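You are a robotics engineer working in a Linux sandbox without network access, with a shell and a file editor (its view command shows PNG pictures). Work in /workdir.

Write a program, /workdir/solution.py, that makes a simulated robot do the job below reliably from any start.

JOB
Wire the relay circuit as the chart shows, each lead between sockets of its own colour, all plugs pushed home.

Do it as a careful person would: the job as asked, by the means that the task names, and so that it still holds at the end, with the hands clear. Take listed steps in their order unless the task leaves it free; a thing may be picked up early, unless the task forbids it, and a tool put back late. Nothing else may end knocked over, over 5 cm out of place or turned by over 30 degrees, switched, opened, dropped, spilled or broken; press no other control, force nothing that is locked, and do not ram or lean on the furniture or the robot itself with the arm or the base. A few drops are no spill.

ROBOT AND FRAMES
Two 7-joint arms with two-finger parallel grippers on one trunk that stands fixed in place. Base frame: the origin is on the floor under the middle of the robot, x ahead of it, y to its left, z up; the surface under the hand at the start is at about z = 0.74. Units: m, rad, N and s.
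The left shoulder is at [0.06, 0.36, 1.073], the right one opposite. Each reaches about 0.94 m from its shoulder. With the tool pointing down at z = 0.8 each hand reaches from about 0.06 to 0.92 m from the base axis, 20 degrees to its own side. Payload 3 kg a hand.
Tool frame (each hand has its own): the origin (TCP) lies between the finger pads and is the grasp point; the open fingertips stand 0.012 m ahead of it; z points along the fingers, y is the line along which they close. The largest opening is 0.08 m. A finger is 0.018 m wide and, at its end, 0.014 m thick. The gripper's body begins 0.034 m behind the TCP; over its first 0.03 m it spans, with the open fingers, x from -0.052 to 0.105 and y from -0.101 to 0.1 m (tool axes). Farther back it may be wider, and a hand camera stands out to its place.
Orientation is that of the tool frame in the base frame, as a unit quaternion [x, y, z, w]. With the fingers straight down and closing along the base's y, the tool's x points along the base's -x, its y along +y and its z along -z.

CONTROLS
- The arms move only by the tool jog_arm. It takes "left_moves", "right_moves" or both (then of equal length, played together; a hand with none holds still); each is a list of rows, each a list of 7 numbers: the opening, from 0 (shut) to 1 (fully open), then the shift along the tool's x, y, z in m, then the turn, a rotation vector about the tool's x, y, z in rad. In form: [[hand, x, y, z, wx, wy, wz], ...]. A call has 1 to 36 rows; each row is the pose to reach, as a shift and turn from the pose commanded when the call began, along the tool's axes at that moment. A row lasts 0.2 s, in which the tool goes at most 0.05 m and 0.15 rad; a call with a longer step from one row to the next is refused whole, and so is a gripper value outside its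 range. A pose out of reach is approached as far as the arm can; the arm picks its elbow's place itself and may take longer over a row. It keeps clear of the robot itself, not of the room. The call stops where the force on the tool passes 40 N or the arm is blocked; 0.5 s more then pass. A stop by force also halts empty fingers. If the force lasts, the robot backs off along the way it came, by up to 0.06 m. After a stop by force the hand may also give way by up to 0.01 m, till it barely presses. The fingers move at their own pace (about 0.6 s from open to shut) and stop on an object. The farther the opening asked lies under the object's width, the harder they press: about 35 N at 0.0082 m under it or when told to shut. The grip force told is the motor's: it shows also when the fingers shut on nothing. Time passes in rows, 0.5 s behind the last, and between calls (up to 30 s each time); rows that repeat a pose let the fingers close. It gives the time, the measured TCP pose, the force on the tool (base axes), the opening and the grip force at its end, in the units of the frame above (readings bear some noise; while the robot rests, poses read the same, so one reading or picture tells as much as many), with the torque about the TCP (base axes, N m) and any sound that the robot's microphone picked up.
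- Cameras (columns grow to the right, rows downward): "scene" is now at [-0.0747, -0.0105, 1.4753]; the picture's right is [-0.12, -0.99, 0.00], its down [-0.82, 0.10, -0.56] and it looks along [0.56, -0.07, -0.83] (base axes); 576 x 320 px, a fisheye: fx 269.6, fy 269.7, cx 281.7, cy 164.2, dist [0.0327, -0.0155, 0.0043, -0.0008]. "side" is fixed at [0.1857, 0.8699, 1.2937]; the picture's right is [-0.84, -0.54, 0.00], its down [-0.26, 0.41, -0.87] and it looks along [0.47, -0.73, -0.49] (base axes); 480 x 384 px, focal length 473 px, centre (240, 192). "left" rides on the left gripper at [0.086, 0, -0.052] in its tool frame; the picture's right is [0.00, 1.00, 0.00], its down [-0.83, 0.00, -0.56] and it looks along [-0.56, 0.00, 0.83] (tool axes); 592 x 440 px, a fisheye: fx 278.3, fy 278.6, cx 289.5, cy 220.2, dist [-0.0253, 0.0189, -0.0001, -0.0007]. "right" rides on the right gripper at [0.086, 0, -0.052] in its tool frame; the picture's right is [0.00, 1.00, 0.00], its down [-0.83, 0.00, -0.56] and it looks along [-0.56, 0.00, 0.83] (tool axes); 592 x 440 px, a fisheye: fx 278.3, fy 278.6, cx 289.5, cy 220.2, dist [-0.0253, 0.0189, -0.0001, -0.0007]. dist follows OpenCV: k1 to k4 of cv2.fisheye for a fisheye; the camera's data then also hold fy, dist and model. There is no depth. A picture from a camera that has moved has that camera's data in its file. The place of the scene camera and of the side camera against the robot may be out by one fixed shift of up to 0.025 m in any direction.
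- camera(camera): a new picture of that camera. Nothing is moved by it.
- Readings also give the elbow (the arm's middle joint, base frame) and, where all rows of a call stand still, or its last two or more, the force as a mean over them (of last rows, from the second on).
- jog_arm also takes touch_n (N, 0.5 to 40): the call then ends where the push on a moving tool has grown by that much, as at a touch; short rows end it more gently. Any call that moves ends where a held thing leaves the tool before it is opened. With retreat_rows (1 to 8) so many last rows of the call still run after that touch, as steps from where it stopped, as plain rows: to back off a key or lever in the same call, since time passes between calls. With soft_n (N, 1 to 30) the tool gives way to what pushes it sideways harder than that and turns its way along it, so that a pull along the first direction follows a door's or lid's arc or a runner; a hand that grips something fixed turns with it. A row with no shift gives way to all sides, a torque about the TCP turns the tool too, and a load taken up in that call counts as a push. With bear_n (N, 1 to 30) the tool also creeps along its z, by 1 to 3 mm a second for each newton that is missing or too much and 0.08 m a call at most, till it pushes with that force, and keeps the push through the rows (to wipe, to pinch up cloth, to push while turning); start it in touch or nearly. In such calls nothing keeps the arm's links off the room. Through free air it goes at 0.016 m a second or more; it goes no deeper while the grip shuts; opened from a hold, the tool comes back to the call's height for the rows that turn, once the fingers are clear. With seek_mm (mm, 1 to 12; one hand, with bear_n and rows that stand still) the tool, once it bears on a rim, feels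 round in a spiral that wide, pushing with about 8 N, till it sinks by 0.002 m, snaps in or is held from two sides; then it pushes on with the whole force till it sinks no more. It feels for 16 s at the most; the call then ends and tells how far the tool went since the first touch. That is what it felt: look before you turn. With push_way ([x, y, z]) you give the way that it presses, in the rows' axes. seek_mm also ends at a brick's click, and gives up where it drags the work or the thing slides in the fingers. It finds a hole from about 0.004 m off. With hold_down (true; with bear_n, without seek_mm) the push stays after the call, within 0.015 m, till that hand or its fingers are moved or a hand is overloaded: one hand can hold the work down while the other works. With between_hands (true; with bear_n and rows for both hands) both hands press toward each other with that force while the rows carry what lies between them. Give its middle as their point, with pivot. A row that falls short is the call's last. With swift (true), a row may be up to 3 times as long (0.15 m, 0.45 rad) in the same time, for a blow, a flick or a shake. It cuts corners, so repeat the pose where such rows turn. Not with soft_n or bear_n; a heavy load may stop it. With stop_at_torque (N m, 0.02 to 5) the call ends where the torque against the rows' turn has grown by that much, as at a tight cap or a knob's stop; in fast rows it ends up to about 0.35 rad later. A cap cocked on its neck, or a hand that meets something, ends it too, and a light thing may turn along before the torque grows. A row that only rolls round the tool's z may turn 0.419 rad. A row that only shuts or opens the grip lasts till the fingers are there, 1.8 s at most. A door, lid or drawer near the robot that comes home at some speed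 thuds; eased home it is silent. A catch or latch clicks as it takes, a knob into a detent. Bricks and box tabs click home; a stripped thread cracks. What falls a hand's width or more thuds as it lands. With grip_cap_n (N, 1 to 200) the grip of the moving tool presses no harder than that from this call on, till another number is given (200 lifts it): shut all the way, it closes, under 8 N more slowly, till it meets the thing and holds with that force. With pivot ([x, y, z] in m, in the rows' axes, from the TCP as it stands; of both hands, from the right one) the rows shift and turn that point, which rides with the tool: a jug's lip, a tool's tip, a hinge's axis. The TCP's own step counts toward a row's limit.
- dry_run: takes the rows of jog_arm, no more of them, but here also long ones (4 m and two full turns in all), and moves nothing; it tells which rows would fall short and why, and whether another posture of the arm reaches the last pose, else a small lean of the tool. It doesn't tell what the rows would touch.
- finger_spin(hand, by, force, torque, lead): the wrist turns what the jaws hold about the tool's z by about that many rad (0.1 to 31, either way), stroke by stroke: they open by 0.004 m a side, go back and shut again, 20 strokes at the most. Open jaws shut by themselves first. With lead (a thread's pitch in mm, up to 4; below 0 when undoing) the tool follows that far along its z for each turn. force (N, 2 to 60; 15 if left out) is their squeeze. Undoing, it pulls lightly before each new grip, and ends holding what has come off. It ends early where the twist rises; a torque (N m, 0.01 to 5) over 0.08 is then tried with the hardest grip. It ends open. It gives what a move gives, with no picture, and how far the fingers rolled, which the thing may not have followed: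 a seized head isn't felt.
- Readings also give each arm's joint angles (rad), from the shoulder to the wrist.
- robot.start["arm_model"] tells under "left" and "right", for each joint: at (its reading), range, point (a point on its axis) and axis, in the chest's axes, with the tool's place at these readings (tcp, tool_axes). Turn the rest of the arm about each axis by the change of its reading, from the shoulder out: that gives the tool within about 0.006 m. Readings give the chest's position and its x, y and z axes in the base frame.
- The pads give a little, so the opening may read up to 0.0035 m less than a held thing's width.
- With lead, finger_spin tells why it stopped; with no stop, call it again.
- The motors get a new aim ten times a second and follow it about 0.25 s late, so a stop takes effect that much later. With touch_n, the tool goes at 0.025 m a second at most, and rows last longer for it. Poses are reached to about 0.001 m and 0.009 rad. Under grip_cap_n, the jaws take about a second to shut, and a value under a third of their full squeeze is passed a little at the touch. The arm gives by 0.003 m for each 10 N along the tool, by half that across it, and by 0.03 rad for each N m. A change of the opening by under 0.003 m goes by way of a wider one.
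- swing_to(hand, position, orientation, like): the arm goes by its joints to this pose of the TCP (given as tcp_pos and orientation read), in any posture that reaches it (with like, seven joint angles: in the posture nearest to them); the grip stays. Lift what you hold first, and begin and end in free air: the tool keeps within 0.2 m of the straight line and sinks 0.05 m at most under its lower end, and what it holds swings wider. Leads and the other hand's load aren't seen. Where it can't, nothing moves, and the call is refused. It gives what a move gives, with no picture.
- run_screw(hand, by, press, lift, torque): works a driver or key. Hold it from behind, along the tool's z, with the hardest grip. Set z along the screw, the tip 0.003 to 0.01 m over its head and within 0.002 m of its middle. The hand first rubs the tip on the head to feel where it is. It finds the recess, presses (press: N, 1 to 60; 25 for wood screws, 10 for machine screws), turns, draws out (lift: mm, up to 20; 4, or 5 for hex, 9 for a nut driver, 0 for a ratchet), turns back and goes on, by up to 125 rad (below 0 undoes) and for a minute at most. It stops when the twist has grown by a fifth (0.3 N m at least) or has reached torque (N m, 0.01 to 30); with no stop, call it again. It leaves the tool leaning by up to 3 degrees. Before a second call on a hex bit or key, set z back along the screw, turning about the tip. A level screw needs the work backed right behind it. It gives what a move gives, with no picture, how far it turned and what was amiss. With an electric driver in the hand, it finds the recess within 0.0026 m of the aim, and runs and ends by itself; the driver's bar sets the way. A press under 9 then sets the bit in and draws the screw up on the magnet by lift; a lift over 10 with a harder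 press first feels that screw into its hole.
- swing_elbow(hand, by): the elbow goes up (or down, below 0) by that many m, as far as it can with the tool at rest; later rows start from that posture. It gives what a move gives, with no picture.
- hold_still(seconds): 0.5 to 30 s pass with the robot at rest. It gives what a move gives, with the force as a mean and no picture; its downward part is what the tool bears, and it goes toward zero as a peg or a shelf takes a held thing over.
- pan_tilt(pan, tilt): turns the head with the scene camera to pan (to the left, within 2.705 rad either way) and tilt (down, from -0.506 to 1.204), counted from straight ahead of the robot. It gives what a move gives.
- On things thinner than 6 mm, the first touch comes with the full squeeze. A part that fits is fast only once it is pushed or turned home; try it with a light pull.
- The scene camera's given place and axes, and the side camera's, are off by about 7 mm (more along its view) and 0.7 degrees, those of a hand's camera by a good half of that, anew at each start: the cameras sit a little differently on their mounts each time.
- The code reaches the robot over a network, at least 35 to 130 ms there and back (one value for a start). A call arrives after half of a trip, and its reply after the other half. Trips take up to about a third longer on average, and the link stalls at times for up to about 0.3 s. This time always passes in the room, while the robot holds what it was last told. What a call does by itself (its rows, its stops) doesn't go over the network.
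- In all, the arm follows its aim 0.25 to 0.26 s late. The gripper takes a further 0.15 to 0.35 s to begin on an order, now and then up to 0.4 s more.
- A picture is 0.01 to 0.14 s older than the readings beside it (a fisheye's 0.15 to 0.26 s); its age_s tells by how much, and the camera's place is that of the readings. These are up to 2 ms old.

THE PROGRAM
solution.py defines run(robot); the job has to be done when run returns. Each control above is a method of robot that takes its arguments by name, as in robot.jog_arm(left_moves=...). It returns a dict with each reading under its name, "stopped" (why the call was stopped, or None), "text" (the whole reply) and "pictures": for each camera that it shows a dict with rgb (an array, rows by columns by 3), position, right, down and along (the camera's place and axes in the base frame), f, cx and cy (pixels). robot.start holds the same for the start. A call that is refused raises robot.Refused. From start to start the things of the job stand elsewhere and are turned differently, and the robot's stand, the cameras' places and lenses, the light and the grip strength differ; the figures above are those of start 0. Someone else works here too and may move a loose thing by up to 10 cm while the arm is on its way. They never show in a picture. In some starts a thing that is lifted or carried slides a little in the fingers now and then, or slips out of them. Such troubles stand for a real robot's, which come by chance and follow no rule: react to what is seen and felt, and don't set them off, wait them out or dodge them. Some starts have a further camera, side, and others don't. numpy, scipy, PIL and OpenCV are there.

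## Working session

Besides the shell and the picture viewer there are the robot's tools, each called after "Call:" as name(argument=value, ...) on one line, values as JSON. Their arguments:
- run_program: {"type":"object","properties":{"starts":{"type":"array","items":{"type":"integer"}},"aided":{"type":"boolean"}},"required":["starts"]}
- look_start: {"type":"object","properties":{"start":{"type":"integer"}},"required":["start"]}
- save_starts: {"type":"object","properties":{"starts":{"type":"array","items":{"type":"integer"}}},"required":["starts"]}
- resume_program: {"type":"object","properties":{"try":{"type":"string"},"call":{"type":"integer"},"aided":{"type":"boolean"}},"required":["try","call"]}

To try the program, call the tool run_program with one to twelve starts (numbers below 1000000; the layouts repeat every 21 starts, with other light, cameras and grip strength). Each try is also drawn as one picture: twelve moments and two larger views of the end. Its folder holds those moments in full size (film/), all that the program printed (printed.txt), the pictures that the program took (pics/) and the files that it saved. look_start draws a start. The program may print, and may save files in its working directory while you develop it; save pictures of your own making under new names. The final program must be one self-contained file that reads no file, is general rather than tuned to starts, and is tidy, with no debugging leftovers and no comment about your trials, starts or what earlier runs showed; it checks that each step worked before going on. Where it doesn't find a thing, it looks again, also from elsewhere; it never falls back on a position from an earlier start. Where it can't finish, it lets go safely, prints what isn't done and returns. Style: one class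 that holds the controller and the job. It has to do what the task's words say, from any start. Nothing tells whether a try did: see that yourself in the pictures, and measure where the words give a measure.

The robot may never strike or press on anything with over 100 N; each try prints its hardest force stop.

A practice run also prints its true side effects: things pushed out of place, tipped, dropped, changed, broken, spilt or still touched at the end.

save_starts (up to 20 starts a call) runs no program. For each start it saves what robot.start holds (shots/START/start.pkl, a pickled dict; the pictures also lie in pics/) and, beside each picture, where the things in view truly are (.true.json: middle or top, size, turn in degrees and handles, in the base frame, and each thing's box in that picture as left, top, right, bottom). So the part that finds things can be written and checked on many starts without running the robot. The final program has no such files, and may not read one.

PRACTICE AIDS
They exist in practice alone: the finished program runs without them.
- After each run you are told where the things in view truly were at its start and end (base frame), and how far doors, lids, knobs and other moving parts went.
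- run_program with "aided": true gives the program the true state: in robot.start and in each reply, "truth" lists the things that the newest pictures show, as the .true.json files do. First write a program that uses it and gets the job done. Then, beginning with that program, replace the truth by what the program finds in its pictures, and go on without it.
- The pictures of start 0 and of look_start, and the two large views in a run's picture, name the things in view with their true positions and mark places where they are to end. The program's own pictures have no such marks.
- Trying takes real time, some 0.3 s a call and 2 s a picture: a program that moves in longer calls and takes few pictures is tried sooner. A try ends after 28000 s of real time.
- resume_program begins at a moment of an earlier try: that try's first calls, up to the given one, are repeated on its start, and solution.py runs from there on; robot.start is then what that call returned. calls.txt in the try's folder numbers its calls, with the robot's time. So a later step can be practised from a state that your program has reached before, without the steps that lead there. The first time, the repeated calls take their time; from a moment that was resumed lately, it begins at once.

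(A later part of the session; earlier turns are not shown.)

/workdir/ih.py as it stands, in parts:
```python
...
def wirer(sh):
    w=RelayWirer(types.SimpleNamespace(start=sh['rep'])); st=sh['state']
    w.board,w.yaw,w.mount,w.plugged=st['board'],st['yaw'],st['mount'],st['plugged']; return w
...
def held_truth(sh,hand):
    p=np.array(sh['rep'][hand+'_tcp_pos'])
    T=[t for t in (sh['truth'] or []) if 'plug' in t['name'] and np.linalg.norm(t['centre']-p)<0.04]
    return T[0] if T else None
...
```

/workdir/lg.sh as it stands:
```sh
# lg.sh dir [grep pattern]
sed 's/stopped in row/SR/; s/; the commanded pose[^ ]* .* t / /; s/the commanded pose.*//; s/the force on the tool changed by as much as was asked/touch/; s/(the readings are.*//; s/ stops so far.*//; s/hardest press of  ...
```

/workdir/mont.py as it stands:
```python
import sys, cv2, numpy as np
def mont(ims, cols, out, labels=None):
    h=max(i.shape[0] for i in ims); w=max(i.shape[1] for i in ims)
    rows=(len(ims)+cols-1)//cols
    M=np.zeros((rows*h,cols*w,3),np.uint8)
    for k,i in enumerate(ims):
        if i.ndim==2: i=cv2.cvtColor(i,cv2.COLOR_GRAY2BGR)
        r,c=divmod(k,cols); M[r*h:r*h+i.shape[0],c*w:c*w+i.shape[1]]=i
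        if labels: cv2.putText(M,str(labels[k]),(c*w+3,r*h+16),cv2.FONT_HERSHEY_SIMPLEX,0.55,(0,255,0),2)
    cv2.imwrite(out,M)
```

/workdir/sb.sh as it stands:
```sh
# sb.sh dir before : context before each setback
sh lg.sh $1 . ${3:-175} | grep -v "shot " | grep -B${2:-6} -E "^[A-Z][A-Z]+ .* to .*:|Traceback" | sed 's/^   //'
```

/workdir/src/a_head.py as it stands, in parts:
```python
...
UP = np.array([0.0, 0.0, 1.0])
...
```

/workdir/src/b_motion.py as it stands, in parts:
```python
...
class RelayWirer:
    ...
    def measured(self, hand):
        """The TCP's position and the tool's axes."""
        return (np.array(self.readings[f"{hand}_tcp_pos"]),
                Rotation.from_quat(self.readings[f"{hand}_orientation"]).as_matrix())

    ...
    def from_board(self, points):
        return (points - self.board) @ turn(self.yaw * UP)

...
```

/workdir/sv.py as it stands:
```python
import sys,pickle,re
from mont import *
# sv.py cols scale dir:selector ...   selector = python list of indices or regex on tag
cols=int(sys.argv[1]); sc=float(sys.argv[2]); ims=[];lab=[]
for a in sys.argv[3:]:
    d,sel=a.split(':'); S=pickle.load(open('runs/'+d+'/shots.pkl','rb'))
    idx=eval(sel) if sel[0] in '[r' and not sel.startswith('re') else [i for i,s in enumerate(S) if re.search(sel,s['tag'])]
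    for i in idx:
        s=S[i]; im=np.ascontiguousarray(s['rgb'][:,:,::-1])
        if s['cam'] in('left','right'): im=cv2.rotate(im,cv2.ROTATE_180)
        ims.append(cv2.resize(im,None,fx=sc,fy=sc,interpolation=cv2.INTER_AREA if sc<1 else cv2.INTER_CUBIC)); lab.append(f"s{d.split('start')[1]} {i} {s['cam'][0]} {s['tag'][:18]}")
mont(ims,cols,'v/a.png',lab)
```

View /workdir/v/a.png

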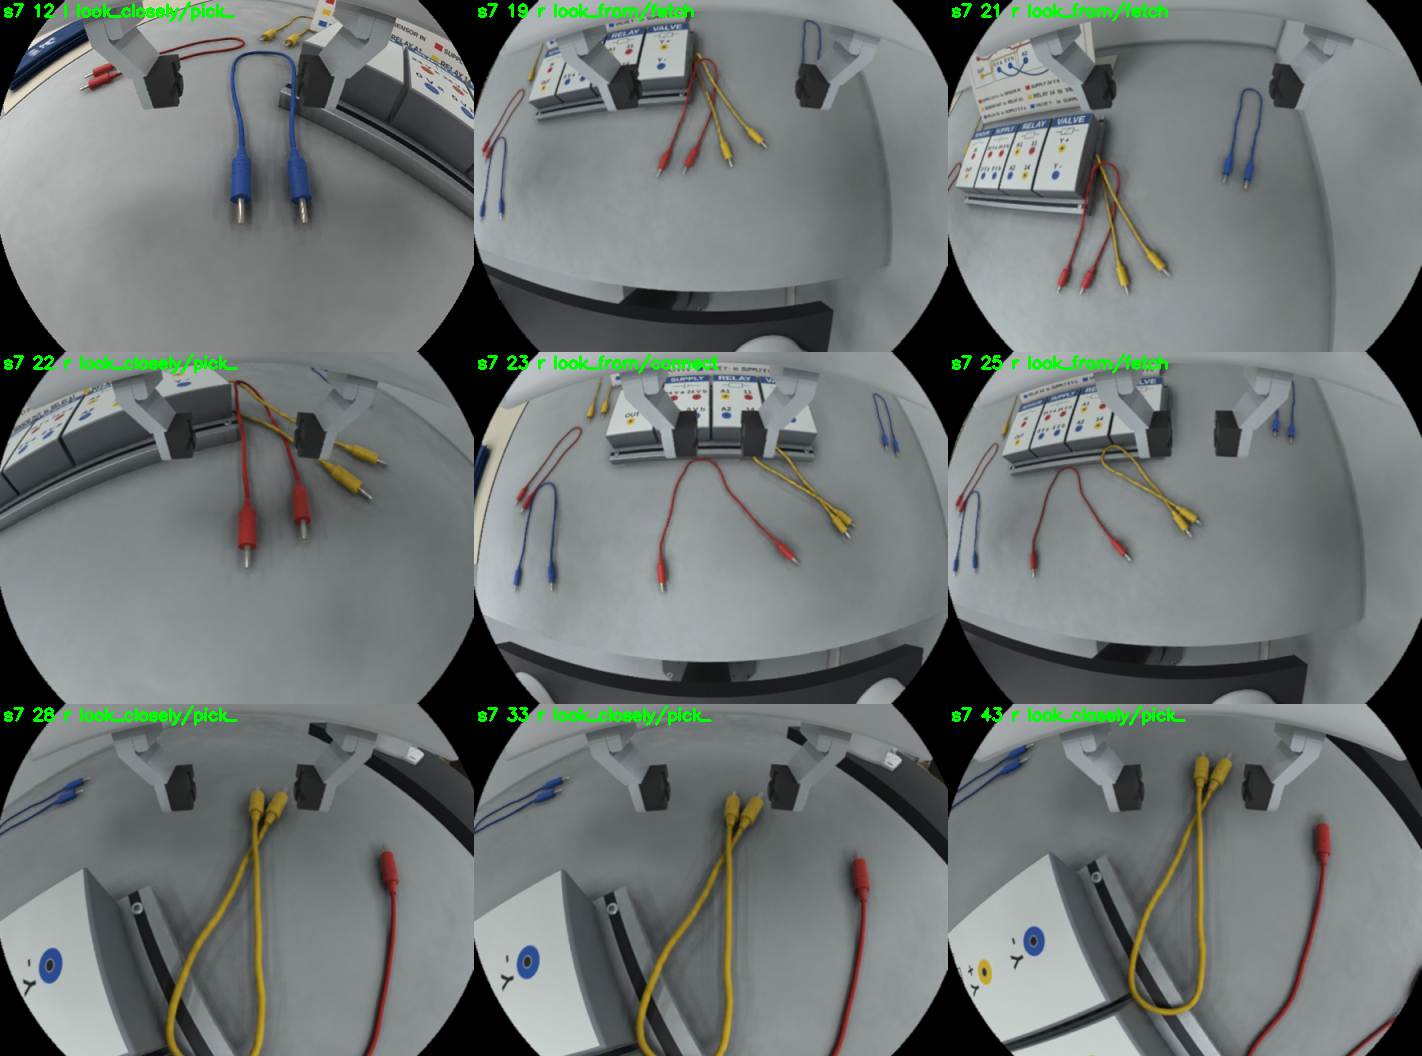

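```bash
cd /workdir && for s in 9 15; do echo == $s; sh sb.sh runs/010_start$s 5 165| head -48; done; grep -h "passed its limit" runs/010_start*/log.txt | cut -c1-200; sh lg.sh runs/010_start2 . 170 | sed -n '/^   \[205\]/,/^   \[281\]/p' | sed 's/^   //' | cut -c1-130
```

```text
== 9
[180] pick t=306.4 R3 [0.4321, 0.0022, 0.8158] F[0.6, 0.3, 0.0] op11.8 elb-0.21 q[0.6, 0.7, 0.1, 0.2, 1.5]  
[181] measure_grip t=309.9 R14 [0.5377, 0.0657, 0.9202] F[0.1, 0.2, -0.3] op11.6 elb-0.18 q[1.4, 0.4, -0.7, -1.2, 0.3]  
[182] look_from t=314.5 L20 [0.6182, 0.2352, 1.0103] F[0.01, -0.49, 0.13] op20.7 elb0.27 q[0.8, 0.5, -0.9, 1.0, 1.6]  
FIT [0.001  0.     0.0149] 45.67227162525434 [26, 10]
[185] swing t=319.4 L18 [0.467, 0.3418, 1.0407] F[-0.5, 0.4, -0.3] op20.7 elb0.41 q[0.6, -0.3, -0.5, -0.1, 1.2]  
SUPPLY 24V a to SENSOR IN: the plug sits badly in the fingers
--
[351] lay_out t=605.3 R5 [0.2876, -0.2406, 1.1446] F[0.37, -0.08, -0.37] op11.7 elb-0.58 q[-1.6, 0.9, 2.2, -0.1, 1.9]  
[352] set_down t=609.3 R17 [0.3929, -0.0782, 0.7755] F[0.7, -0.9, -0.2] op11.7 elb-0.45 q[-0.5, 1.0, 1.0, -0.4, 1.0]  
[353] touch_down t=611.5 R14 [0.3921, -0.0786, 0.7552] F[-0.2, 0.5, -0.3] op11.7 elb-0.44 q[-0.5, 1.0, 0.9, -0.4, 1.0] SR 8: touch; 
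[354] grip t=612.8 R1 [0.3921, -0.0786, 0.7552] F[-0.24, -0.13, 0.44] op20.9 elb-0.44 q[-0.5, 1.0, 0.9, -0.4, 1.0]  
[355] set_down t=613.8 R2 [0.3906, -0.081, 0.8057] F[-0.7, 0.2, 0.7] op20.9 elb-0.45 q[-0.6, 0.9, 1.0, -0.3, 1.1]  
VALVE Y+ to RELAY 14: the lead's free plug couldn't be had
== 15
[307] look_from t=547.2 L9 [0.4197, 0.3107, 1.0318] F[-0.69, 0.37, 0.32] op21.0 elb0.42 q[0.7, -0.3, -0.6, -0.1, 1.4] R9 [0.4191, -0.1652, 1.0312] F[0.4, 0.02, 0.
[310] look_from t=549.5 L7 [0.5701, 0.431, 1.0191] F[0.27, 0.2, -0.17] op21.0 elb0.36 q[0.6, 0.1, -0.7, 0.0, 1.2] R7 [0.5741, -0.2918, 1.0232] F[0.57, -0.25, 0.03
[313] swing t=552.0 R4 [0.4654, -0.3532, 1.0412] F[-0.2, -0.1, 0.5] op20.7 elb-0.41 q[0.6, -0.3, -0.5, -0.2, 1.2]  
[314] look_closely t=555.4 L12 [0.3522, 0.3739, 0.8256] F[-0.03, 0.14, -0.35] op50.0 elb0.4 q[0.7, -0.1, -0.9, -0.5, 0.2]  
[316] pick t=557.6 L3 [0.354, 0.3744, 0.8108] F[-0.2, -0.6, -0.1] op25.8 elb0.37 q[0.9, -0.0, -0.9, -0.1, 0.1]   left hand out of reach, approached as far as the 
VALVE Y+ to RELAY 14: the left hand didn't get through: out of reach
--
[381] look_from t=674.2 L5 [0.5711, 0.1903, 1.0118] F[0.02, 0.33, -0.63] op20.8 elb0.33 q[0.9, 0.1, -0.8, 0.9, 1.2]  
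FIT [ 0.0074 -0.      0.0152] 51.162694733440624 [20, 3]
[384] look_from t=677.0 L6 [0.646, 0.1586, 1.0131] F[0.32, 0.06, 0.18] op20.8 elb0.26 q[0.7, 0.6, -0.7, 0.9, 1.6]  
FIT [0.0065 0.     0.0152] 50.91466677137479 [27, 8]
[387] swing t=682.2 L19 [0.464, 0.4914, 1.039] F[-0.4, -0.2, -0.6] op20.8 elb0.42 q[0.4, -0.3, -0.7, -0.2, 1.2]  
VALVE Y+ to RELAY 14: the plug sits badly in the fingers
   [30] grip t=46.5 real 2/82 R1 [0.5125, -0.1601, 0.7532] F[-0.64, 0.13, 1.31] op23.1 elb-0.31 q[0.2, 0.5, 0.2, -0.3, 0.3] stopped in row 1 (right hand): the force on the tool passed its limit at 40 
   [30] touch_down t=46.9 real 2/76 L15 [0.4584, 0.2374, 0.7523] F[-1.5, -0.5, 1.2] op25.9 elb0.35 q[-0.0, 0.4, 0.2, -0.6, 0.2] stopped in row 11 (left hand): the force on the tool passed its limit at
   [37] touch_down t=64.1 real 6/115 L14 [0.352, 0.3705, 0.7523] F[-0.3, 0.3, -0.3] op11.5 elb0.37 q[0.0, 0.3, -0.2, -0.5, -0.1] stopped in row 10 (left hand): the force on the tool passed its limit a
   [75] touch_down t=134.1 real 1/192 R15 [0.3546, -0.3327, 0.753] F[1.2, -0.7, -0.9] op25.7 elb-0.14 q[-1.7, -0.6, 2.2, 1.7, 0.5] stopped in row 11 (right hand): the force on the tool passed its limi
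   [31] grip t=46.7 real 1/79 L1 [0.4834, 0.1393, 0.7531] F[-0.58, 1.01, 1.7] op21.9 elb0.31 q[0.1, 0.5, 0.3, -0.5, 0.3] stopped in row 1 (left hand): the force on the tool passed its limit at 40 N (t
[205] set_down t=346.1 L2 [0.4093, 0.088, 0.802] F[-0.7, -0.4, -0.4] op20.6 elb0.28 q[0.4, 0.3, 0.2, -0.2, 0.3]  
[206] swing t=347.7 L5 [0.4211, 0.0897, 0.9989] F[0.3, -0.5, -0.6] op20.6 elb0.32 q[0.2, -0.0, 0.3, 0.2, 1.2]  
[207] look_from t=348.8 L3 [0.4179, 0.0861, 1.0014] F[0.02, -0.12, 0.1] op20.6 elb0.32 q[0.2, -0.0, 0.3, 0.2, 1.2]  
[208] shot 51 left look_from/connect
[209] look_closely t=351.9 L11 [0.4643, 0.0651, 0.8258] F[0.16, -0.09, -0.78] op49.6 elb0.25 q[0.3, 0.7, 0.3, -0.0, 1.5]  
[210] shot 52 left look_closely/connect
[211] pick t=353.3 L3 [0.4663, 0.0668, 0.7807] F[-0.4, -0.3, 0.4] op25.6 elb0.25 q[0.3, 0.8, 0.3, -0.1, 1.4]  
[212] touch_down t=356.0 L15 [0.4671, 0.0665, 0.7551] F[-0.3, -0.5, -0.8] op25.6 elb0.24 q[0.3, 0.9, 0.3, -0.1, 1.4] SR 10: touch;
[213] grip t=357.1 L1 [0.4672, 0.0665, 0.7551] F[-0.06, -0.29, 0.09] op11.8 elb0.24 q[0.3, 0.9, 0.3, -0.1, 1.4]  
[214] pick t=358.3 L3 [0.4662, 0.0668, 0.8145] F[-0.7, 0.1, -0.7] op11.8 elb0.25 q[0.3, 0.7, 0.3, -0.0, 1.5]  
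[215] measure_grip t=363.5 L14 [0.5359, 0.1593, 0.9206] F[-0.3, -0.8, -0.4] op11.8 elb0.08 q[2.0, 0.9, -1.3, 2.1, 0.2]  
[216] look_from t=368.1 R20 [0.6169, -0.0131, 1.0105] F[0.09, 0.51, 0.28] op20.9 elb-0.25 q[0.7, 0.4, -0.4, 0.9, 1.3]  
[217] shot 53 right look_from/seated_pose
[218] shot 54 left measure_grip/plug_in
FIT [ 0.0036 -0.      0.0209] 38.421082677684716 [15, 14]
[219] swing t=373.1 R18 [0.4656, -0.4015, 1.0401] F[0.1, -0.2, 0.2] op20.9 elb-0.4 q[0.4, -0.3, -0.4, -0.1, 1.2]  
[220] plug_in t=377.2 L18 [0.6681, 0.162, 0.9214] F[0.1, 0.0, 0.3] op11.8 elb0.12 q[1.4, 0.8, -1.0, 1.5, 0.2]  
[221] plug_in t=378.6 L4 [0.6616, 0.1572, 0.8548] F[-0.21, -0.46, -0.61] op11.8 elb0.1 q[1.3, 0.9, -0.9, 1.8, 0.2]  
[222] shot 55 left plug_in/wire
[223] push_home t=379.4 L1 [0.6604, 0.1607, 0.8386] F[0.8, 0.0, -0.4] op11.8 elb0.1 q[1.3, 0.9, -0.9, 1.9, 0.2]  
[224] push_home t=396.8 L3 [0.6562, 0.1574, 0.8304] F[0.47, -0.08, 7.56] op11.7 elb0.09 q[1.3, 1.0, -0.9, 2.0, 0.2]   the left too
DEPTH 0.01050725716681844 7.56 [-0.0038 -0.0034]
[225] push_home t=398.7 L7 [0.657, 0.1577, 0.8297] F[3.88, -2.29, 19.48] op11.7 elb0.09 q[1.3, 1.0, -0.9, 2.0, 0.2]  
DEPTH 0.009807257166818406 19.48 [-0.003  -0.0031]
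[226] push_home t=400.7 L7 [0.6591, 0.1581, 0.8257] F[11.85, -4.19, 23.37] op11.7 elb0.09 q[1.3, 1.0, -0.9, 2.0, 0.2]  
DEPTH 0.0058072571668184025 23.37 [-0.0009 -0.0027]
[227] push_home t=402.6 L7 [0.6574, 0.1593, 0.8153] F[4.53, -0.12, 13.29] op11.6 elb0.09 q[1.3, 1.0, -0.9, 2.0, 0.2]  
SUPPLY 24V a to SENSOR IN: the plug didn't go home in SENSOR IN
[228] recover t=405.0 L9 [0.6556, 0.159, 0.893] F[-0.1, 0.6, 1.0] op11.6 elb0.12 q[1.4, 0.8, -0.9, 1.7, 0.1]  
[229] set_down t=408.7 L16 [0.4101, 0.0877, 0.7773] F[-1.1, 0.0, 3.1] op11.6 elb0.11 q[1.3, 0.9, -0.8, 0.9, 1.5]  
[230] touch_down t=409.8 L14 [0.41, 0.0872, 0.7758] F[-1.4, -0.4, 2.2] op11.6 elb0.11 q[1.3, 0.9, -0.8, 0.9, 1.5] SR 2: touch; 
[231] grip t=411.1 L1 [0.411, 0.0868, 0.7748] F[-0.19, -0.2, 1.14] op21.0 elb0.11 q[1.3, 0.9, -0.8, 0.9, 1.5]  
[232] set_down t=412.1 L2 [0.4117, 0.0868, 0.8249] F[0.4, -0.2, 1.5] op21.0 elb0.12 q[1.4, 0.8, -0.9, 0.8, 1.6]  
[233] swing t=413.7 L5 [0.4116, 0.0855, 0.9989] F[0.3, 0.1, -0.4] op21.0 elb0.2 q[1.5, 0.4, -1.1, 0.6, 1.8]  
[234] swing t=417.1 L0 [0.4656, 0.4395, 1.0405] F[0.8, 0.0, 0.1] op21.0 elb0.37 q[-0.1, -0.3, -0.1, -0.1, 1.2]  
[235] swing t=419.4 L9 [0.4157, 0.0886, 0.9996] F[-1.0, 0.2, -0.1] op21.0 elb0.32 q[0.3, -0.0, 0.3, 0.2, 1.2]  
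[236] look_from t=420.6 L3 [0.4196, 0.0877, 1.0012] F[-0.16, 0.05, -0.13] op21.0 elb0.32 q[0.3, -0.0, 0.3, 0.2, 1.2]  
[237] shot 56 left look_from/connect
[238] look_closely t=423.6 L9 [0.4872, 0.0868, 0.8199] F[0.12, -0.13, -0.6] op50.0 elb0.29 q[0.3, 0.4, 0.2, -0.2, 0.4]  
[239] shot 57 left look_closely/connect
[240] pick t=425.2 L3 [0.4889, 0.0918, 0.7773] F[-0.1, 0.3, 0.8] op25.8 elb0.27 q[0.3, 0.5, 0.2, -0.3, 0.3]  
[241] touch_down t=428.1 L15 [0.488, 0.0915, 0.7525] F[0.4, 0.9, -0.1] op25.8 elb0.26 q[0.4, 0.5, 0.2, -0.3, 0.3] SR 11: touch; 
[242] grip t=429.4 L1 [0.4879, 0.0915, 0.7525] F[0.0, 0.14, 0.3] op11.9 elb0.26 q[0.4, 0.5, 0.2, -0.3, 0.3]  
[243] pick t=430.8 L4 [0.4872, 0.0919, 0.8117] F[0.3, 0.5, 0.0] op11.9 elb0.29 q[0.3, 0.4, 0.2, -0.2, 0.4]  
[244] set_down t=431.9 L3 [0.4104, 0.0868, 0.7732] F[0.3, 0.1, -0.2] op11.9 elb0.27 q[0.4, 0.4, 0.2, -0.3, 0.2]  
[245] touch_down t=434.6 L14 [0.4114, 0.0877, 0.7525] F[-0.6, 0.4, 0.7] op11.9 elb0.26 q[0.5, 0.4, 0.1, -0.3, 0.2] SR 11: touch; 
[246] grip t=435.8 L1 [0.4114, 0.0877, 0.7525] F[0.22, 0.13, 0.23] op20.9 elb0.26 q[0.5, 0.4, 0.1, -0.3, 0.2]  
[247] set_down t=436.7 L2 [0.4104, 0.0872, 0.8024] F[0.2, -0.2, 0.2] op20.9 elb0.28 q[0.4, 0.3, 0.2, -0.3, 0.3]  
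[248] swing t=438.3 L5 [0.4213, 0.0869, 1.0014] F[-0.9, 0.5, 0.6] op20.9 elb0.32 q[0.2, -0.0, 0.4, 0.2, 1.2]  
[249] look_from t=439.4 L3 [0.4183, 0.0882, 1.0] F[0.34, -0.21, -0.12] op20.9 elb0.32 q[0.2, -0.0, 0.4, 0.2, 1.2]  
[250] shot 58 left look_from/connect
[251] look_closely t=442.4 L9 [0.4928, 0.0993, 0.8225] F[0.14, -0.23, -0.64] op50.0 elb0.3 q[0.2, 0.4, 0.3, -0.2, 0.4]  
[252] shot 59 left look_closely/connect
[253] pick t=444.2 L3 [0.4927, 0.0976, 0.7763] F[-0.5, -1.5, 0.1] op25.7 elb0.28 q[0.3, 0.5, 0.2, -0.3, 0.3]  
[254] touch_down t=447.2 L15 [0.494, 0.0962, 0.7525] F[-1.2, 0.4, 0.3] op25.7 elb0.27 q[0.3, 0.5, 0.2, -0.3, 0.3] SR 12: touch; 
[255] grip t=448.3 L1 [0.4944, 0.0963, 0.7525] F[0.01, 0.27, 0.04] op11.9 elb0.27 q[0.3, 0.5, 0.2, -0.3, 0.3]  
[256] pick t=449.7 L4 [0.4921, 0.0964, 0.8112] F[-0.6, -0.8, -0.2] op11.9 elb0.29 q[0.2, 0.4, 0.3, -0.3, 0.4]  
[257] set_down t=451.0 L4 [0.4127, 0.0881, 0.774] F[0.6, 0.0, -0.3] op11.9 elb0.28 q[0.4, 0.4, 0.2, -0.4, 0.3]  
[258] touch_down t=453.4 L14 [0.4118, 0.0875, 0.7524] F[-0.8, 0.8, -0.2] op11.9 elb0.26 q[0.4, 0.5, 0.2, -0.4, 0.2] SR 9: touch; 
[259] grip t=454.6 L1 [0.4118, 0.0875, 0.7524] F[0.02, 0.27, 0.33] op21.0 elb0.26 q[0.4, 0.5, 0.2, -0.4, 0.2]  
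[260] set_down t=455.5 L2 [0.4114, 0.0883, 0.801] F[0.5, 0.6, 0.3] op21.0 elb0.29 q[0.3, 0.3, 0.3, -0.3, 0.3]  
[261] swing t=457.2 L5 [0.4197, 0.088, 1.0015] F[-0.6, -0.7, 1.0] op21.0 elb0.31 q[0.1, -0.0, 0.5, 0.2, 1.2]  
[262] look_from t=458.3 L3 [0.4187, 0.0878, 1.0003] F[0.11, 0.05, -0.04] op21.0 elb0.32 q[0.1, -0.1, 0.5, 0.2, 1.2]  
[263] shot 60 left look_from/connect
[264] look_closely t=461.4 L9 [0.4783, 0.0891, 0.8222] F[0.17, 0.12, -0.01] op49.7 elb0.3 q[0.2, 0.3, 0.4, -0.3, 0.4]  
[265] shot 61 left look_closely/connect
[266] pick t=463.1 L3 [0.4822, 0.0882, 0.7763] F[-0.9, 0.1, -0.8] op25.9 elb0.29 q[0.3, 0.5, 0.3, -0.4, 0.3]  
[267] settle t=463.8 L1 [0.4804, 0.0875, 0.7775] F[-0.3, 0.2, -0.2] op25.9 elb0.28 q[0.3, 0.5, 0.3, -0.4, 0.3]  
[268] touch_down t=466.5 L15 [0.4802, 0.0864, 0.7524] F[-0.1, 0.0, -0.1] op25.8 elb0.28 q[0.3, 0.5, 0.2, -0.4, 0.3] SR 11: touch; 
[269] grip t=467.7 L1 [0.4802, 0.0864, 0.7524] F[-0.07, 0.21, 0.16] op11.7 elb0.28 q[0.3, 0.5, 0.2, -0.4, 0.3]  
[270] pick t=469.0 L4 [0.4797, 0.0877, 0.8126] F[0.2, -0.6, 0.1] op11.7 elb0.3 q[0.2, 0.4, 0.3, -0.3, 0.4]  
[271] set_down t=470.2 L3 [0.4113, 0.0871, 0.7726] F[-1.4, 0.4, -0.2] op11.7 elb0.28 q[0.3, 0.4, 0.3, -0.4, 0.2]  
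[272] touch_down t=472.5 L14 [0.4109, 0.0869, 0.7524] F[0.9, 0.2, 0.4] op11.7 elb0.27 q[0.4, 0.5, 0.2, -0.5, 0.2] SR 9: touch; 
[273] grip t=473.7 L1 [0.4112, 0.0858, 0.7523] F[-0.05, -0.14, 0.54] op20.6 elb0.27 q[0.4, 0.5, 0.2, -0.5, 0.2]  
[274] set_down t=474.6 L2 [0.411, 0.0864, 0.8018] F[-0.3, 0.5, 0.1] op20.6 elb0.29 q[0.3, 0.3, 0.3, -0.3, 0.3]  
[275] unplug t=478.0 L14 [0.633, 0.0878, 0.8595] F[0.2, 0.0, -0.1] op25.7 elb0.31 q[0.1, 0.5, 0.3, -1.8, 0.4]  
[276] unplug t=479.5 L5 [0.6626, 0.088, 0.8228] F[-0.5, 0.8, 0.3] op25.7 elb0.3 q[0.1, 0.7, 0.3, -1.9, 0.4]  
[277] settle t=480.3 L1 [0.664, 0.0883, 0.8213] F[0.5, -0.3, 0.0] op25.7 elb0.31 q[0.1, 0.7, 0.3, -1.9, 0.4]  
[278] grip t=481.4 L1 [0.664, 0.0886, 0.8214] F[0.04, 0.31, 0.26] op11.9 elb0.31 q[0.1, 0.7, 0.3, -1.8, 0.4]  
[279] unplug t=483.8 L9 [0.6638, 0.0884, 0.8482] F[-0.7, -0.6, 0.5] op11.9 elb0.31 q[0.1, 0.6, 0.3, -1.8, 0.3]  pop
[280] lay_out t=486.4 L10 [0.6606, 0.0888, 1.2094] F[0.0, -0.2, -1.4] op11.9 elb0.32 q[-0.0, -0.0, 0.5, -0.5, 0.6]  
[281] lay_out t=490.8 L19 [0.2888, 0.1059, 1.2006] F[0.02, 0.14, -0.06] op11.9 elb0.33 q[0.1, -0.3, 0.4, 0.5, 2.1]  
```

```bash
cd /workdir && python3 sv.py 3 0.8 "010_start2:[51,52,53,54,55,56,57,58,62]"
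```

```text
(no output)
```

View /workdir/v/a.png

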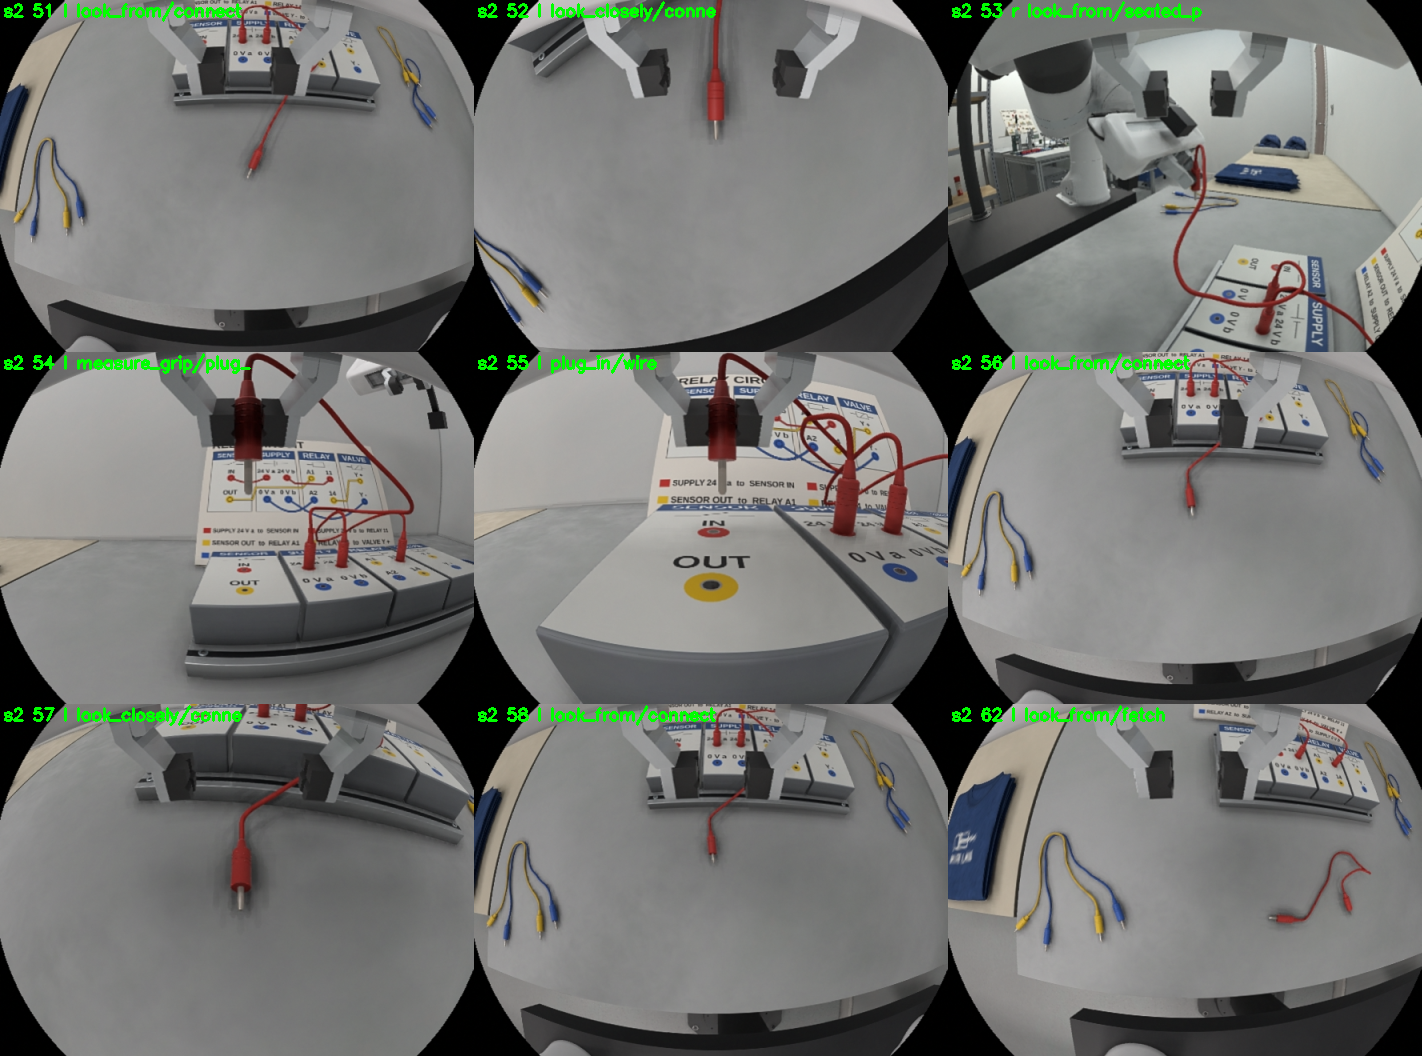

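```bash
cd /workdir && cat ih.py; python3 - <<'E'
import pickle
S=pickle.load(open('runs/010_start14/shots.pkl','rb'))
s=S[20]; print(s['tag'], s.keys()); 
for t in s['truth'][:40]: print(str(t)[:230])
st=pickle.load(open('shots/0/start.pkl','rb'))
for j in st['arm_model']['right']['joints'] if 'joints' in st['arm_model']['right'] else st['arm_model']['right']: print(j)
print(st['arm_model']['right'])
E
```

```text
exec(open('off.py').read())
import types
src=open('src/b_motion.py').read()+open('src/c_job.py').read()
exec(src)
def wirer(sh):
    w=RelayWirer(types.SimpleNamespace(start=sh['rep'])); st=sh['state']
    w.board,w.yaw,w.mount,w.plugged=st['board'],st['yaw'],st['mount'],st['plugged']; return w
def view(sh):
    v=wirer(sh).view_of(sh['cam'],sh); v['rgb']=sh['rgb']; return v
def overlay(v,colour,front,pin,size=260,span=0.045):
    c=project(v,front-0.012*pin); half=span/np.linalg.norm(front-v['eye'])*278*0.8; sc=size/2/half
    M=np.array([[sc,0,size/2-c[0]*sc],[0,sc,size/2-c[1]*sc]])
    im=cv2.warpAffine(np.ascontiguousarray(v['rgb'][:,:,::-1]),M,(size,size),flags=cv2.INTER_CUBIC)
    im=np.clip((im/255.)**0.7*255,0,255).astype(np.uint8)
    f=lambda p:tuple(np.round(M@np.r_[p,1]).astype(int))
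    pts,_=plug_outline(v['eye'],front,pin); e,n,found=outline_edges(v,colour,front,pin,0.0015)
    for p,q,ok in zip(project(v,pts),e,found):
        cv2.circle(im,f(p),1,(0,255,0) if ok else (255,0,255),-1)
    cv2.circle(im,f(project(v,front+0.016*pin)),2,(255,255,0),-1)
    return cv2.rotate(im,cv2.ROTATE_180)
def held_truth(sh,hand):
    p=np.array(sh['rep'][hand+'_tcp_pos'])
    T=[t for t in (sh['truth'] or []) if 'plug' in t['name'] and np.linalg.norm(t['centre']-p)<0.04]
    return T[0] if T else None
if __name__=='__main__':
  ims=[];lab=[]
  for d in sys.argv[1:]:
    S=pickle.load(open(d+'/shots.pkl','rb'))
    for i,sh in enumerate(S):
        if sh['tag'].startswith('measure_grip'):
            hand=sh['cam']; w=wirer(sh); vs=[view(S[i-1]),view(sh)]; f0,p0=sh['state']['held'][hand]
            T=held_truth(sh,hand) or held_truth(S[i-1],hand)
            pos,R=w.measured(hand)
            col=int(np.argmax([sample(m.astype(float),project(vs[1],pos+(f0-np.array([[.002],[.005],[.03],[.033]])*p0)@R.T)).sum() for m in vs[1]['masks']]))
            f,p,n=w.fit_held(hand,col,vs,f0,p0)
            print(d,i,'prior',f0*1000,'fit',np.round(f*1000,1),'ang %.1f'%np.degrees(np.arctan2(p[0],p[2])),n,'| err',np.round((pos+R@(f-0.012*p)-T['centre'])*1000,1) if T else None,'tilt',T and T['tilt'],'fit tilt %.1f'%np.degrees(np.arccos(-(R@p)[2])))
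            ims+=[overlay(v,col,pos+R@f,R@p) for v in vs]; lab+=[f'{d[-2:]} {i}','']
  mont(ims,6,'v/a.png',lab)
look_from/seated_pose dict_keys(['position', 'right', 'down', 'along', 'f', 'cx', 'cy', 'fy', 'dist', 'model', 'age_s', 'rgb', 'cam', 'tag', 'truth', 'rep', 'n', 'state'])
{'name': 'red lead', 'centre': [0.761, 0.514, 0.743], 'corners': [[0.668, 0.482, 0.746], [0.687, 0.449, 0.746], [0.839, 0.541, 0.742], [0.822, 0.568, 0.742]], 'top_z': 0.746}
{'name': 'red plug', 'centre': [0.646, 0.469, 0.746], 'size': [0.013, 0.013, 0.056], 'yaw': 120.0, 'tilt': 90, 'foot_top_z': [0.74, 0.753]}
{'name': 'red plug', 'centre': [0.665, 0.436, 0.746], 'size': [0.013, 0.013, 0.056], 'yaw': 120.0, 'tilt': 90, 'foot_top_z': [0.74, 0.753]}
{'name': 'yellow lead', 'centre': [0.548, 0.403, 0.743], 'corners': [[0.436, 0.442, 0.747], [0.477, 0.325, 0.749], [0.627, 0.407, 0.742], [0.612, 0.442, 0.742]], 'top_z': 0.749}
{'name': 'yellow plug', 'centre': [0.41, 0.446, 0.747], 'size': [0.013, 0.013, 0.056], 'yaw': 81.0, 'tilt': 90, 'foot_top_z': [0.74, 0.753]}
{'name': 'yellow plug', 'centre': [0.452, 0.318, 0.747], 'size': [0.013, 0.013, 0.056], 'yaw': 106.0, 'tilt': 87, 'foot_top_z': [0.738, 0.756]}
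{'name': 'blue lead', 'centre': [0.784, 0.243, 0.749], 'corners': [[0.683, 0.257, 0.747], [0.857, 0.215, 0.758], [0.865, 0.249, 0.745], [0.705, 0.286, 0.747]], 'top_z': 0.761}
{'name': 'blue plug', 'centre': [0.683, 0.301, 0.747], 'size': [0.013, 0.013, 0.056], 'yaw': 55.0, 'tilt': 90, 'foot_top_z': [0.739, 0.754]}
{'name': 'blue plug', 'centre': [0.661, 0.271, 0.747], 'size': [0.013, 0.013, 0.056], 'yaw': 58.0, 'tilt': 90, 'foot_top_z': [0.739, 0.754]}
{'name': 'red lead', 'centre': [0.621, -0.149, 0.862], 'corners': [[0.516, -0.176, 0.757], [0.646, -0.203, 0.847], [0.661, -0.185, 0.878], [0.644, -0.05, 0.935]], 'top_z': 0.958}
{'name': 'red plug', 'centre': [0.644, -0.05, 0.909], 'size': [0.013, 0.013, 0.056], 'yaw': 71.0, 'tilt': 0, 'foot_top_z': [0.881, 0.937]}
{'name': 'red plug', 'centre': [0.497, -0.192, 0.75], 'size': [0.013, 0.013, 0.056], 'yaw': 127.0, 'tilt': 73, 'foot_top_z': [0.734, 0.765]}
{'name': 'yellow lead', 'centre': [0.818, -0.315, 0.743], 'corners': [[0.72, -0.325, 0.746], [0.897, -0.34, 0.742], [0.898, -0.307, 0.742], [0.723, -0.287, 0.746]], 'top_z': 0.746}
{'name': 'yellow plug', 'centre': [0.698, -0.285, 0.746], 'size': [0.013, 0.013, 0.056], 'yaw': 85.0, 'tilt': 90, 'foot_top_z': [0.74, 0.753]}
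{'name': 'yellow plug', 'centre': [0.694, -0.323, 0.746], 'size': [0.013, 0.013, 0.056], 'yaw': 85.0, 'tilt': 90, 'foot_top_z': [0.74, 0.753]}
{'name': 'blue lead', 'centre': [0.671, -0.393, 0.743], 'corners': [[0.574, -0.378, 0.746], [0.744, -0.434, 0.742], [0.755, -0.405, 0.742], [0.587, -0.343, 0.746]], 'top_z': 0.746}
at
range
point
axis
slides
tcp
tool_axes
{'at': [0.39619, 0.07575, 0.08221, 2.00957, -0.00716, 1.05627, 0.48136], 'range': [[-2.86234, 2.86234], [-1.72788, 1.72788], [-2.86234, 2.86234], [0.10472, 3.03687], [-2.86234, 2.86234], [-0.57596, 3.12414], [-3.64774, 2.07694]], 'point': [[0.06, -0.36, 0.0], [0.06, -0.36, 0.0], [0.0821, -0.3508, 0.3151], [0.1551, -0.3129, 0.3089], [0.4876, -0.1397, 0.1918], [0.4876, -0.1397, 0.1918], [0.5656, -0.0989, 0.0848]], 'axis': [[0.0, 0.0, 1.0], [-0.3859, 0.9225, 0.0], [0.0698, 0.0292, 0.9971], [-0.4602, 0.8878, 0.0062], [0.7715, 0.4034, -0.492], [-0.4633, 0.8862, 0.0], [0.0001, 0.0, -1.0]], 'slides': [False, False, False, False, False, False, False], 'tcp': [0.5656, -0.0989, -0.0152], 'tool_axes': [[-1.0, -0.0003, -0.0001], [-0.0003, 1.0, 0.0], [0.0001, 0.0, -1.0]]}
```

```bash
cd /workdir && cat > ge.py <<'E'
exec(open('ih.py').read().split("if __name__")[0])
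def near(sh,p):
    T=[t for t in (sh['truth'] or []) if 'plug' in t['name']]
    return min(T,key=lambda t:np.linalg.norm(t['centre']-p)) if T else None
for d in sys.argv[1:]:
    S=pickle.load(open(d+'/shots.pkl','rb')); last=None
    for i,sh in enumerate(S):
        if sh['tag'].startswith('look_closely/connect'): last=i
        if sh['tag'].startswith('measure_grip') and last is not None:
            hand=sh['cam']; w=wirer(sh); pos,R=w.measured(hand)
            T=held_truth(sh,hand) or held_truth(S[i-1],hand); f0,p0=sh['state']['held'][hand]
            L=S[last]; wl=wirer(L); pl,Rl=wl.measured(hand); t=near(L,pl-0.07*UP)
            if T is None: continue
            c=(T['centre']-pos)@R
            # along-axis position of front face
            print(d[-8:],last,'lying tilt',t['tilt'],'z',t['centre'][2],'xy',np.round(wl.from_board(np.array(t['centre']))[:2],3),'| prior along %.1f true along %.1f  lat prior %.1f true %.1f'%(1000*f0@p0,1000*(c@p0+0.012),1000*np.cross(p0,f0)[1],1000*np.cross(p0,c)[1]),'tilt',T['tilt'])
            last=None
E
python3 ge.py runs/010_start{0,5,9,14,15} | cut -c1-150
```

```text
0_start0 19 lying tilt 83 z 0.748 xy [-0.266  0.072] | prior along 19.0 true along 18.8  lat prior -10.1 true -6.9 tilt 7
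0_start0 25 lying tilt 82 z 0.748 xy [-0.196 -0.048] | prior along 20.3 true along 18.4  lat prior -8.9 true -9.0 tilt 1
0_start0 37 lying tilt 86 z 0.747 xy [-0.263 -0.075] | prior along 20.1 true along 20.3  lat prior -9.6 true -7.4 tilt 3
0_start0 43 lying tilt 73 z 0.75 xy [-0.193  0.078] | prior along 22.8 true along 18.8  lat prior -7.8 true -7.7 tilt 1
0_start0 55 lying tilt 83 z 0.748 xy [-0.268 -0.167] | prior along 21.5 true along 21.8  lat prior -8.8 true -7.2 tilt 4
0_start0 61 lying tilt 82 z 0.748 xy [-0.198 -0.045] | prior along 21.7 true along 16.3  lat prior -9.5 true -9.0 tilt 0
0_start0 73 lying tilt 82 z 0.748 xy [-0.269  0.001] | prior along 21.6 true along 21.8  lat prior -10.7 true -6.9 tilt 7
0_start0 79 lying tilt 90 z 0.747 xy [-0.211 -0.135] | prior along 19.5 true along 19.8  lat prior -11.5 true -7.8 tilt 0
0_start0 91 lying tilt 85 z 0.747 xy [-0.282  0.006] | prior along 22.2 true along 23.3  lat prior -9.7 true -7.1 tilt 4
0_start0 97 lying tilt 90 z 0.747 xy [-0.225 -0.174] | prior along 23.2 true along 23.6  lat prior -10.8 true -8.3 tilt 0
0_start5 14 lying tilt 83 z 0.748 xy [-0.268  0.072] | prior along 21.3 true along 20.6  lat prior -9.9 true -7.9 tilt 4
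0_start5 20 lying tilt 81 z 0.748 xy [-0.194 -0.051] | prior along 21.7 true along 19.3  lat prior -9.2 true -7.9 tilt 1
0_start5 32 lying tilt 83 z 0.748 xy [-0.268 -0.057] | prior along 21.0 true along 21.4  lat prior -8.3 true -7.5 tilt 7
0_start5 38 lying tilt 73 z 0.75 xy [-0.193  0.034] | prior along 21.0 true along 15.2  lat prior -8.2 true -8.7 tilt 1
0_start5 42 lying tilt 90 z 0.747 xy [-0.23   0.068] | prior along 20.9 true along 21.3  lat prior -10.8 true -8.4 tilt 0
0_start5 59 lying tilt 90 z 0.747 xy [-0.265  0.117] | prior along 21.4 true along 21.3  lat prior -13.0 true -8.7 tilt 0
0_start5 65 lying tilt 86 z 0.747 xy [-0.203 -0.056] | prior along 21.5 true along 19.6  lat prior -11.8 true -6.8 tilt 5
0_start5 77 lying tilt 87 z 0.747 xy [-0.265  0.   ] | prior along 20.8 true along 21.0  lat prior -12.5 true -7.7 tilt 2
0_start5 83 lying tilt 90 z 0.747 xy [-0.2   -0.153] | prior along 21.3 true along 20.1  lat prior -13.2 true -7.8 tilt 5
0_start5 95 lying tilt 90 z 0.747 xy [-0.264 -0.002] | prior along 22.5 true along 22.0  lat prior -12.1 true -8.5 tilt 1
0_start5 103 lying tilt 90 z 0.747 xy [-0.266 -0.147] | prior along 21.6 true along 20.6  lat prior -10.4 true -8.4 tilt 1
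0_start9 19 lying tilt 83 z 0.748 xy [-0.264  0.072] | prior along 21.3 true along 20.3  lat prior -10.3 true -6.8 tilt 6
0_start9 27 lying tilt 85 z 0.748 xy [-0.228 -0.073] | prior along 21.5 true along 16.6  lat prior -10.4 true -7.7 tilt 0
0_start9 39 lying tilt 81 z 0.748 xy [-0.265  0.209] | prior along 22.3 true along 21.4  lat prior -10.1 true -7.2 tilt 9
0_start9 45 lying tilt 90 z 0.747 xy [-0.219  0.079] | prior along 21.0 true along 11.1  lat prior -9.7 true -9.0 tilt 2
0_start9 49 lying tilt 90 z 0.747 xy [-0.224  0.065] | prior along 22.0 true along 21.6  lat prior -11.3 true -8.8 tilt 1
0_start9 61 lying tilt 84 z 0.748 xy [-0.268  0.115] | prior along 20.7 true along 20.6  lat prior -11.0 true -7.8 tilt 6
0_start9 67 lying tilt 82 z 0.748 xy [-0.203 -0.01 ] | prior along 22.3 true along 17.3  lat prior -9.8 true -8.3 tilt 1
0_start9 79 lying tilt 88 z 0.747 xy [-0.263  0.   ] | prior along 22.2 true along 21.5  lat prior -12.5 true -8.3 tilt 1
0_start9 91 lying tilt 90 z 0.747 xy [-0.262 -0.003] | prior along 20.9 true along 20.9  lat prior -10.0 true -7.7 tilt 1
0_start9 99 lying tilt 90 z 0.747 xy [-0.233 -0.141] | prior along 21.5 true along 21.6  lat prior -10.6 true -8.5 tilt 0
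0_start9 111 lying tilt 90 z 0.747 xy [-0.264  0.002] | prior along 20.5 true along 20.8  lat prior -10.5 true -8.8 tilt 1
0_start9 119 lying tilt 90 z 0.747 xy [-0.255 -0.149] | prior along 21.0 true along 20.1  lat prior -10.1 true -7.9 tilt 1
_start14 19 lying tilt 90 z 0.746 xy [-0.264  0.071] | prior along 21.9 true along 22.0  lat prior -11.8 true -8.3 tilt 0
_start14 27 lying tilt 90 z 0.747 xy [-0.233 -0.069] | prior along 20.8 true along 21.1  lat prior -10.3 true -8.7 tilt 1
_start14 39 lying tilt 85 z 0.747 xy [-0.266 -0.077] | prior along 21.0 true along 20.4  lat prior -10.2 true -8.3 tilt 4
_start14 45 lying tilt 85 z 0.747 xy [-0.217  0.103] | prior along 19.6 true along 15.3  lat prior -9.7 true -9.1 tilt 1
_start14 49 lying tilt 90 z 0.747 xy [-0.229  0.062] | prior along 21.3 true along 22.1  lat prior -11.9 true -8.3 tilt 1
_start14 63 lying tilt 80 z 0.748 xy [-0.265  0.114] | prior along 21.9 true along 20.7  lat prior -9.9 true -7.1 tilt 7
_start14 69 lying tilt 73 z 0.75 xy [-0.194 -0.025] | prior along 20.6 true along 13.2  lat prior -8.3 true -8.4 tilt 1
_start14 73 lying tilt 73 z 0.75 xy [-0.233 -0.03 ] | prior along 18.8 true along 17.0  lat prior -7.9 true -7.4 tilt 6
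_start15 25 lying tilt 90 z 0.747 xy [-0.227  0.101] | prior along 18.4 true along 18.4  lat prior -11.8 true -8.1 tilt 1
_start15 33 lying tilt 90 z 0.747 xy [-0.216 -0.066] | prior along 21.5 true along 21.1  lat prior -12.3 true -8.5 tilt 3
_start15 45 lying tilt 87 z 0.747 xy [-0.265 -0.072] | prior along 21.6 true along 22.1  lat prior -10.2 true -8.1 tilt 2
_start15 51 lying tilt 85 z 0.748 xy [-0.193  0.071] | prior along 21.3 true along 19.7  lat prior -9.3 true -8.2 tilt 1
_start15 63 lying tilt 84 z 0.748 xy [-0.269 -0.166] | prior along 19.9 true along 19.4  lat prior -8.9 true -7.4 tilt 2
_start15 69 lying tilt 87 z 0.747 xy [-0.212 -0.038] | prior along 22.4 true along 20.6  lat prior -10.5 true -8.9 tilt 1
_start15 86 lying tilt 87 z 0.747 xy [-0.264  0.002] | prior along 20.7 true along 20.7  lat prior -11.3 true -8.1 tilt 3
_start15 92 lying tilt 90 z 0.747 xy [-0.184 -0.146] | prior along 21.3 true along 15.3  lat prior -11.5 true -7.0 tilt 7
_start15 100 lying tilt 90 z 0.747 xy [-0.208 -0.139] | prior along 22.6 true along 23.4  lat prior -10.5 true -11.6 tilt 6
_start15 112 lying tilt 85 z 0.747 xy [-0.279  0.004] | prior along 18.8 true along 19.2  lat prior -10.5 true -8.4 tilt 4
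_start15 118 lying tilt 90 z 0.747 xy [-0.211 -0.181] | prior along 22.5 true along 23.0  lat prior -10.7 true -7.8 tilt 0
```

```bash
cd /workdir && cat > el.py <<'E'
import re,sys,glob,collections
for f in sys.argv[1:]:
    out=[]
    for l in open(f+'/log.txt'):
        m=re.match(r'\s+\[(\d+)\] (\w+) ',l)
        for r in re.finditer(r'R\d+ \[([^\]]*)\] F\[[^\]]*\] op\S+ elb(\S+) q(\[[^\]]*\])',l):
            if float(r[2])<-0.415: out.append(f'{m[1]} {m[2]} {[round(float(x),2) for x in r[1].split(",")]} {r[2]} {r[3]}')
    print(f,len(out)); print('\n'.join('   '+o for o in out[:9]))
E
python3 el.py runs/010_start{0,5,9,13,14,15}
```

```text
runs/010_start0 0

runs/010_start5 6
   287 lay_out [0.28, -0.19, 1.2] -0.46 [0.6, -0.9, 0.1, 0.0, 1.6]
   288 lay_out [0.28, -0.19, 1.15] -0.46 [0.6, -0.9, 0.1, 0.1, 1.4]
   349 swing [0.46, -0.45, 1.04] -0.42 [0.4, -0.3, -0.6, -0.2, 1.2]
   443 lay_out [0.28, -0.07, 1.2] -0.43 [0.8, -0.6, 0.1, 0.1, 1.4]
   444 lay_out [0.28, -0.08, 1.14] -0.44 [0.8, -0.6, 0.1, 0.1, 1.3]
   501 swing [0.46, -0.45, 1.04] -0.42 [0.5, -0.3, -0.6, -0.2, 1.2]
runs/010_start9 21
   131 swing [0.46, -0.5, 1.04] -0.42 [0.4, -0.3, -0.7, -0.2, 1.2]
   227 swing [0.46, -0.5, 1.04] -0.42 [0.4, -0.3, -0.7, -0.2, 1.2]
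   310 lay_out [0.28, -0.24, 1.2] -0.46 [0.5, -1.0, 0.0, 0.0, 1.6]
   311 lay_out [0.28, -0.24, 1.14] -0.47 [0.5, -1.0, 0.0, 0.0, 1.5]
   344 unplug [0.63, -0.22, 0.86] -0.5 [-0.9, 0.8, 1.1, -2.3, 0.7]
   345 unplug [0.66, -0.22, 0.82] -0.52 [-0.8, 1.0, 1.0, -2.3, 0.7]
   346 settle [0.66, -0.22, 0.82] -0.52 [-0.8, 0.9, 1.0, -2.3, 0.7]
   347 grip [0.66, -0.22, 0.82] -0.52 [-0.8, 0.9, 1.0, -2.3, 0.7]
   348 unplug [0.66, -0.22, 0.85] -0.52 [-0.9, 0.9, 1.1, -2.3, 0.7]
runs/010_start13 7
   89 look_from [0.42, -0.27, 1.03] -0.52 [1.4, -0.6, -1.1, -0.3, 1.5]
   92 look_from [0.57, -0.39, 1.02] -0.5 [1.7, -0.5, -1.6, -0.5, 1.3]
   95 swing [0.57, -0.39, 1.02] -0.5 [1.7, -0.5, -1.6, -0.5, 1.3]
   401 lay_out [0.46, -0.42, 1.21] -0.44 [0.5, -0.6, -0.5, -0.2, 1.5]
   402 lay_out [0.28, -0.08, 1.2] -0.43 [0.7, -0.6, 0.2, 0.1, 1.4]
   403 lay_out [0.28, -0.08, 1.15] -0.43 [0.7, -0.6, 0.2, 0.1, 1.3]
   463 swing [0.47, -0.45, 1.04] -0.42 [0.5, -0.3, -0.6, -0.2, 1.2]
runs/010_start14 0

runs/010_start15 1
   216 swing [0.46, -0.35, 1.04] -0.42 [0.6, -0.3, -0.6, -0.2, 1.2]
```

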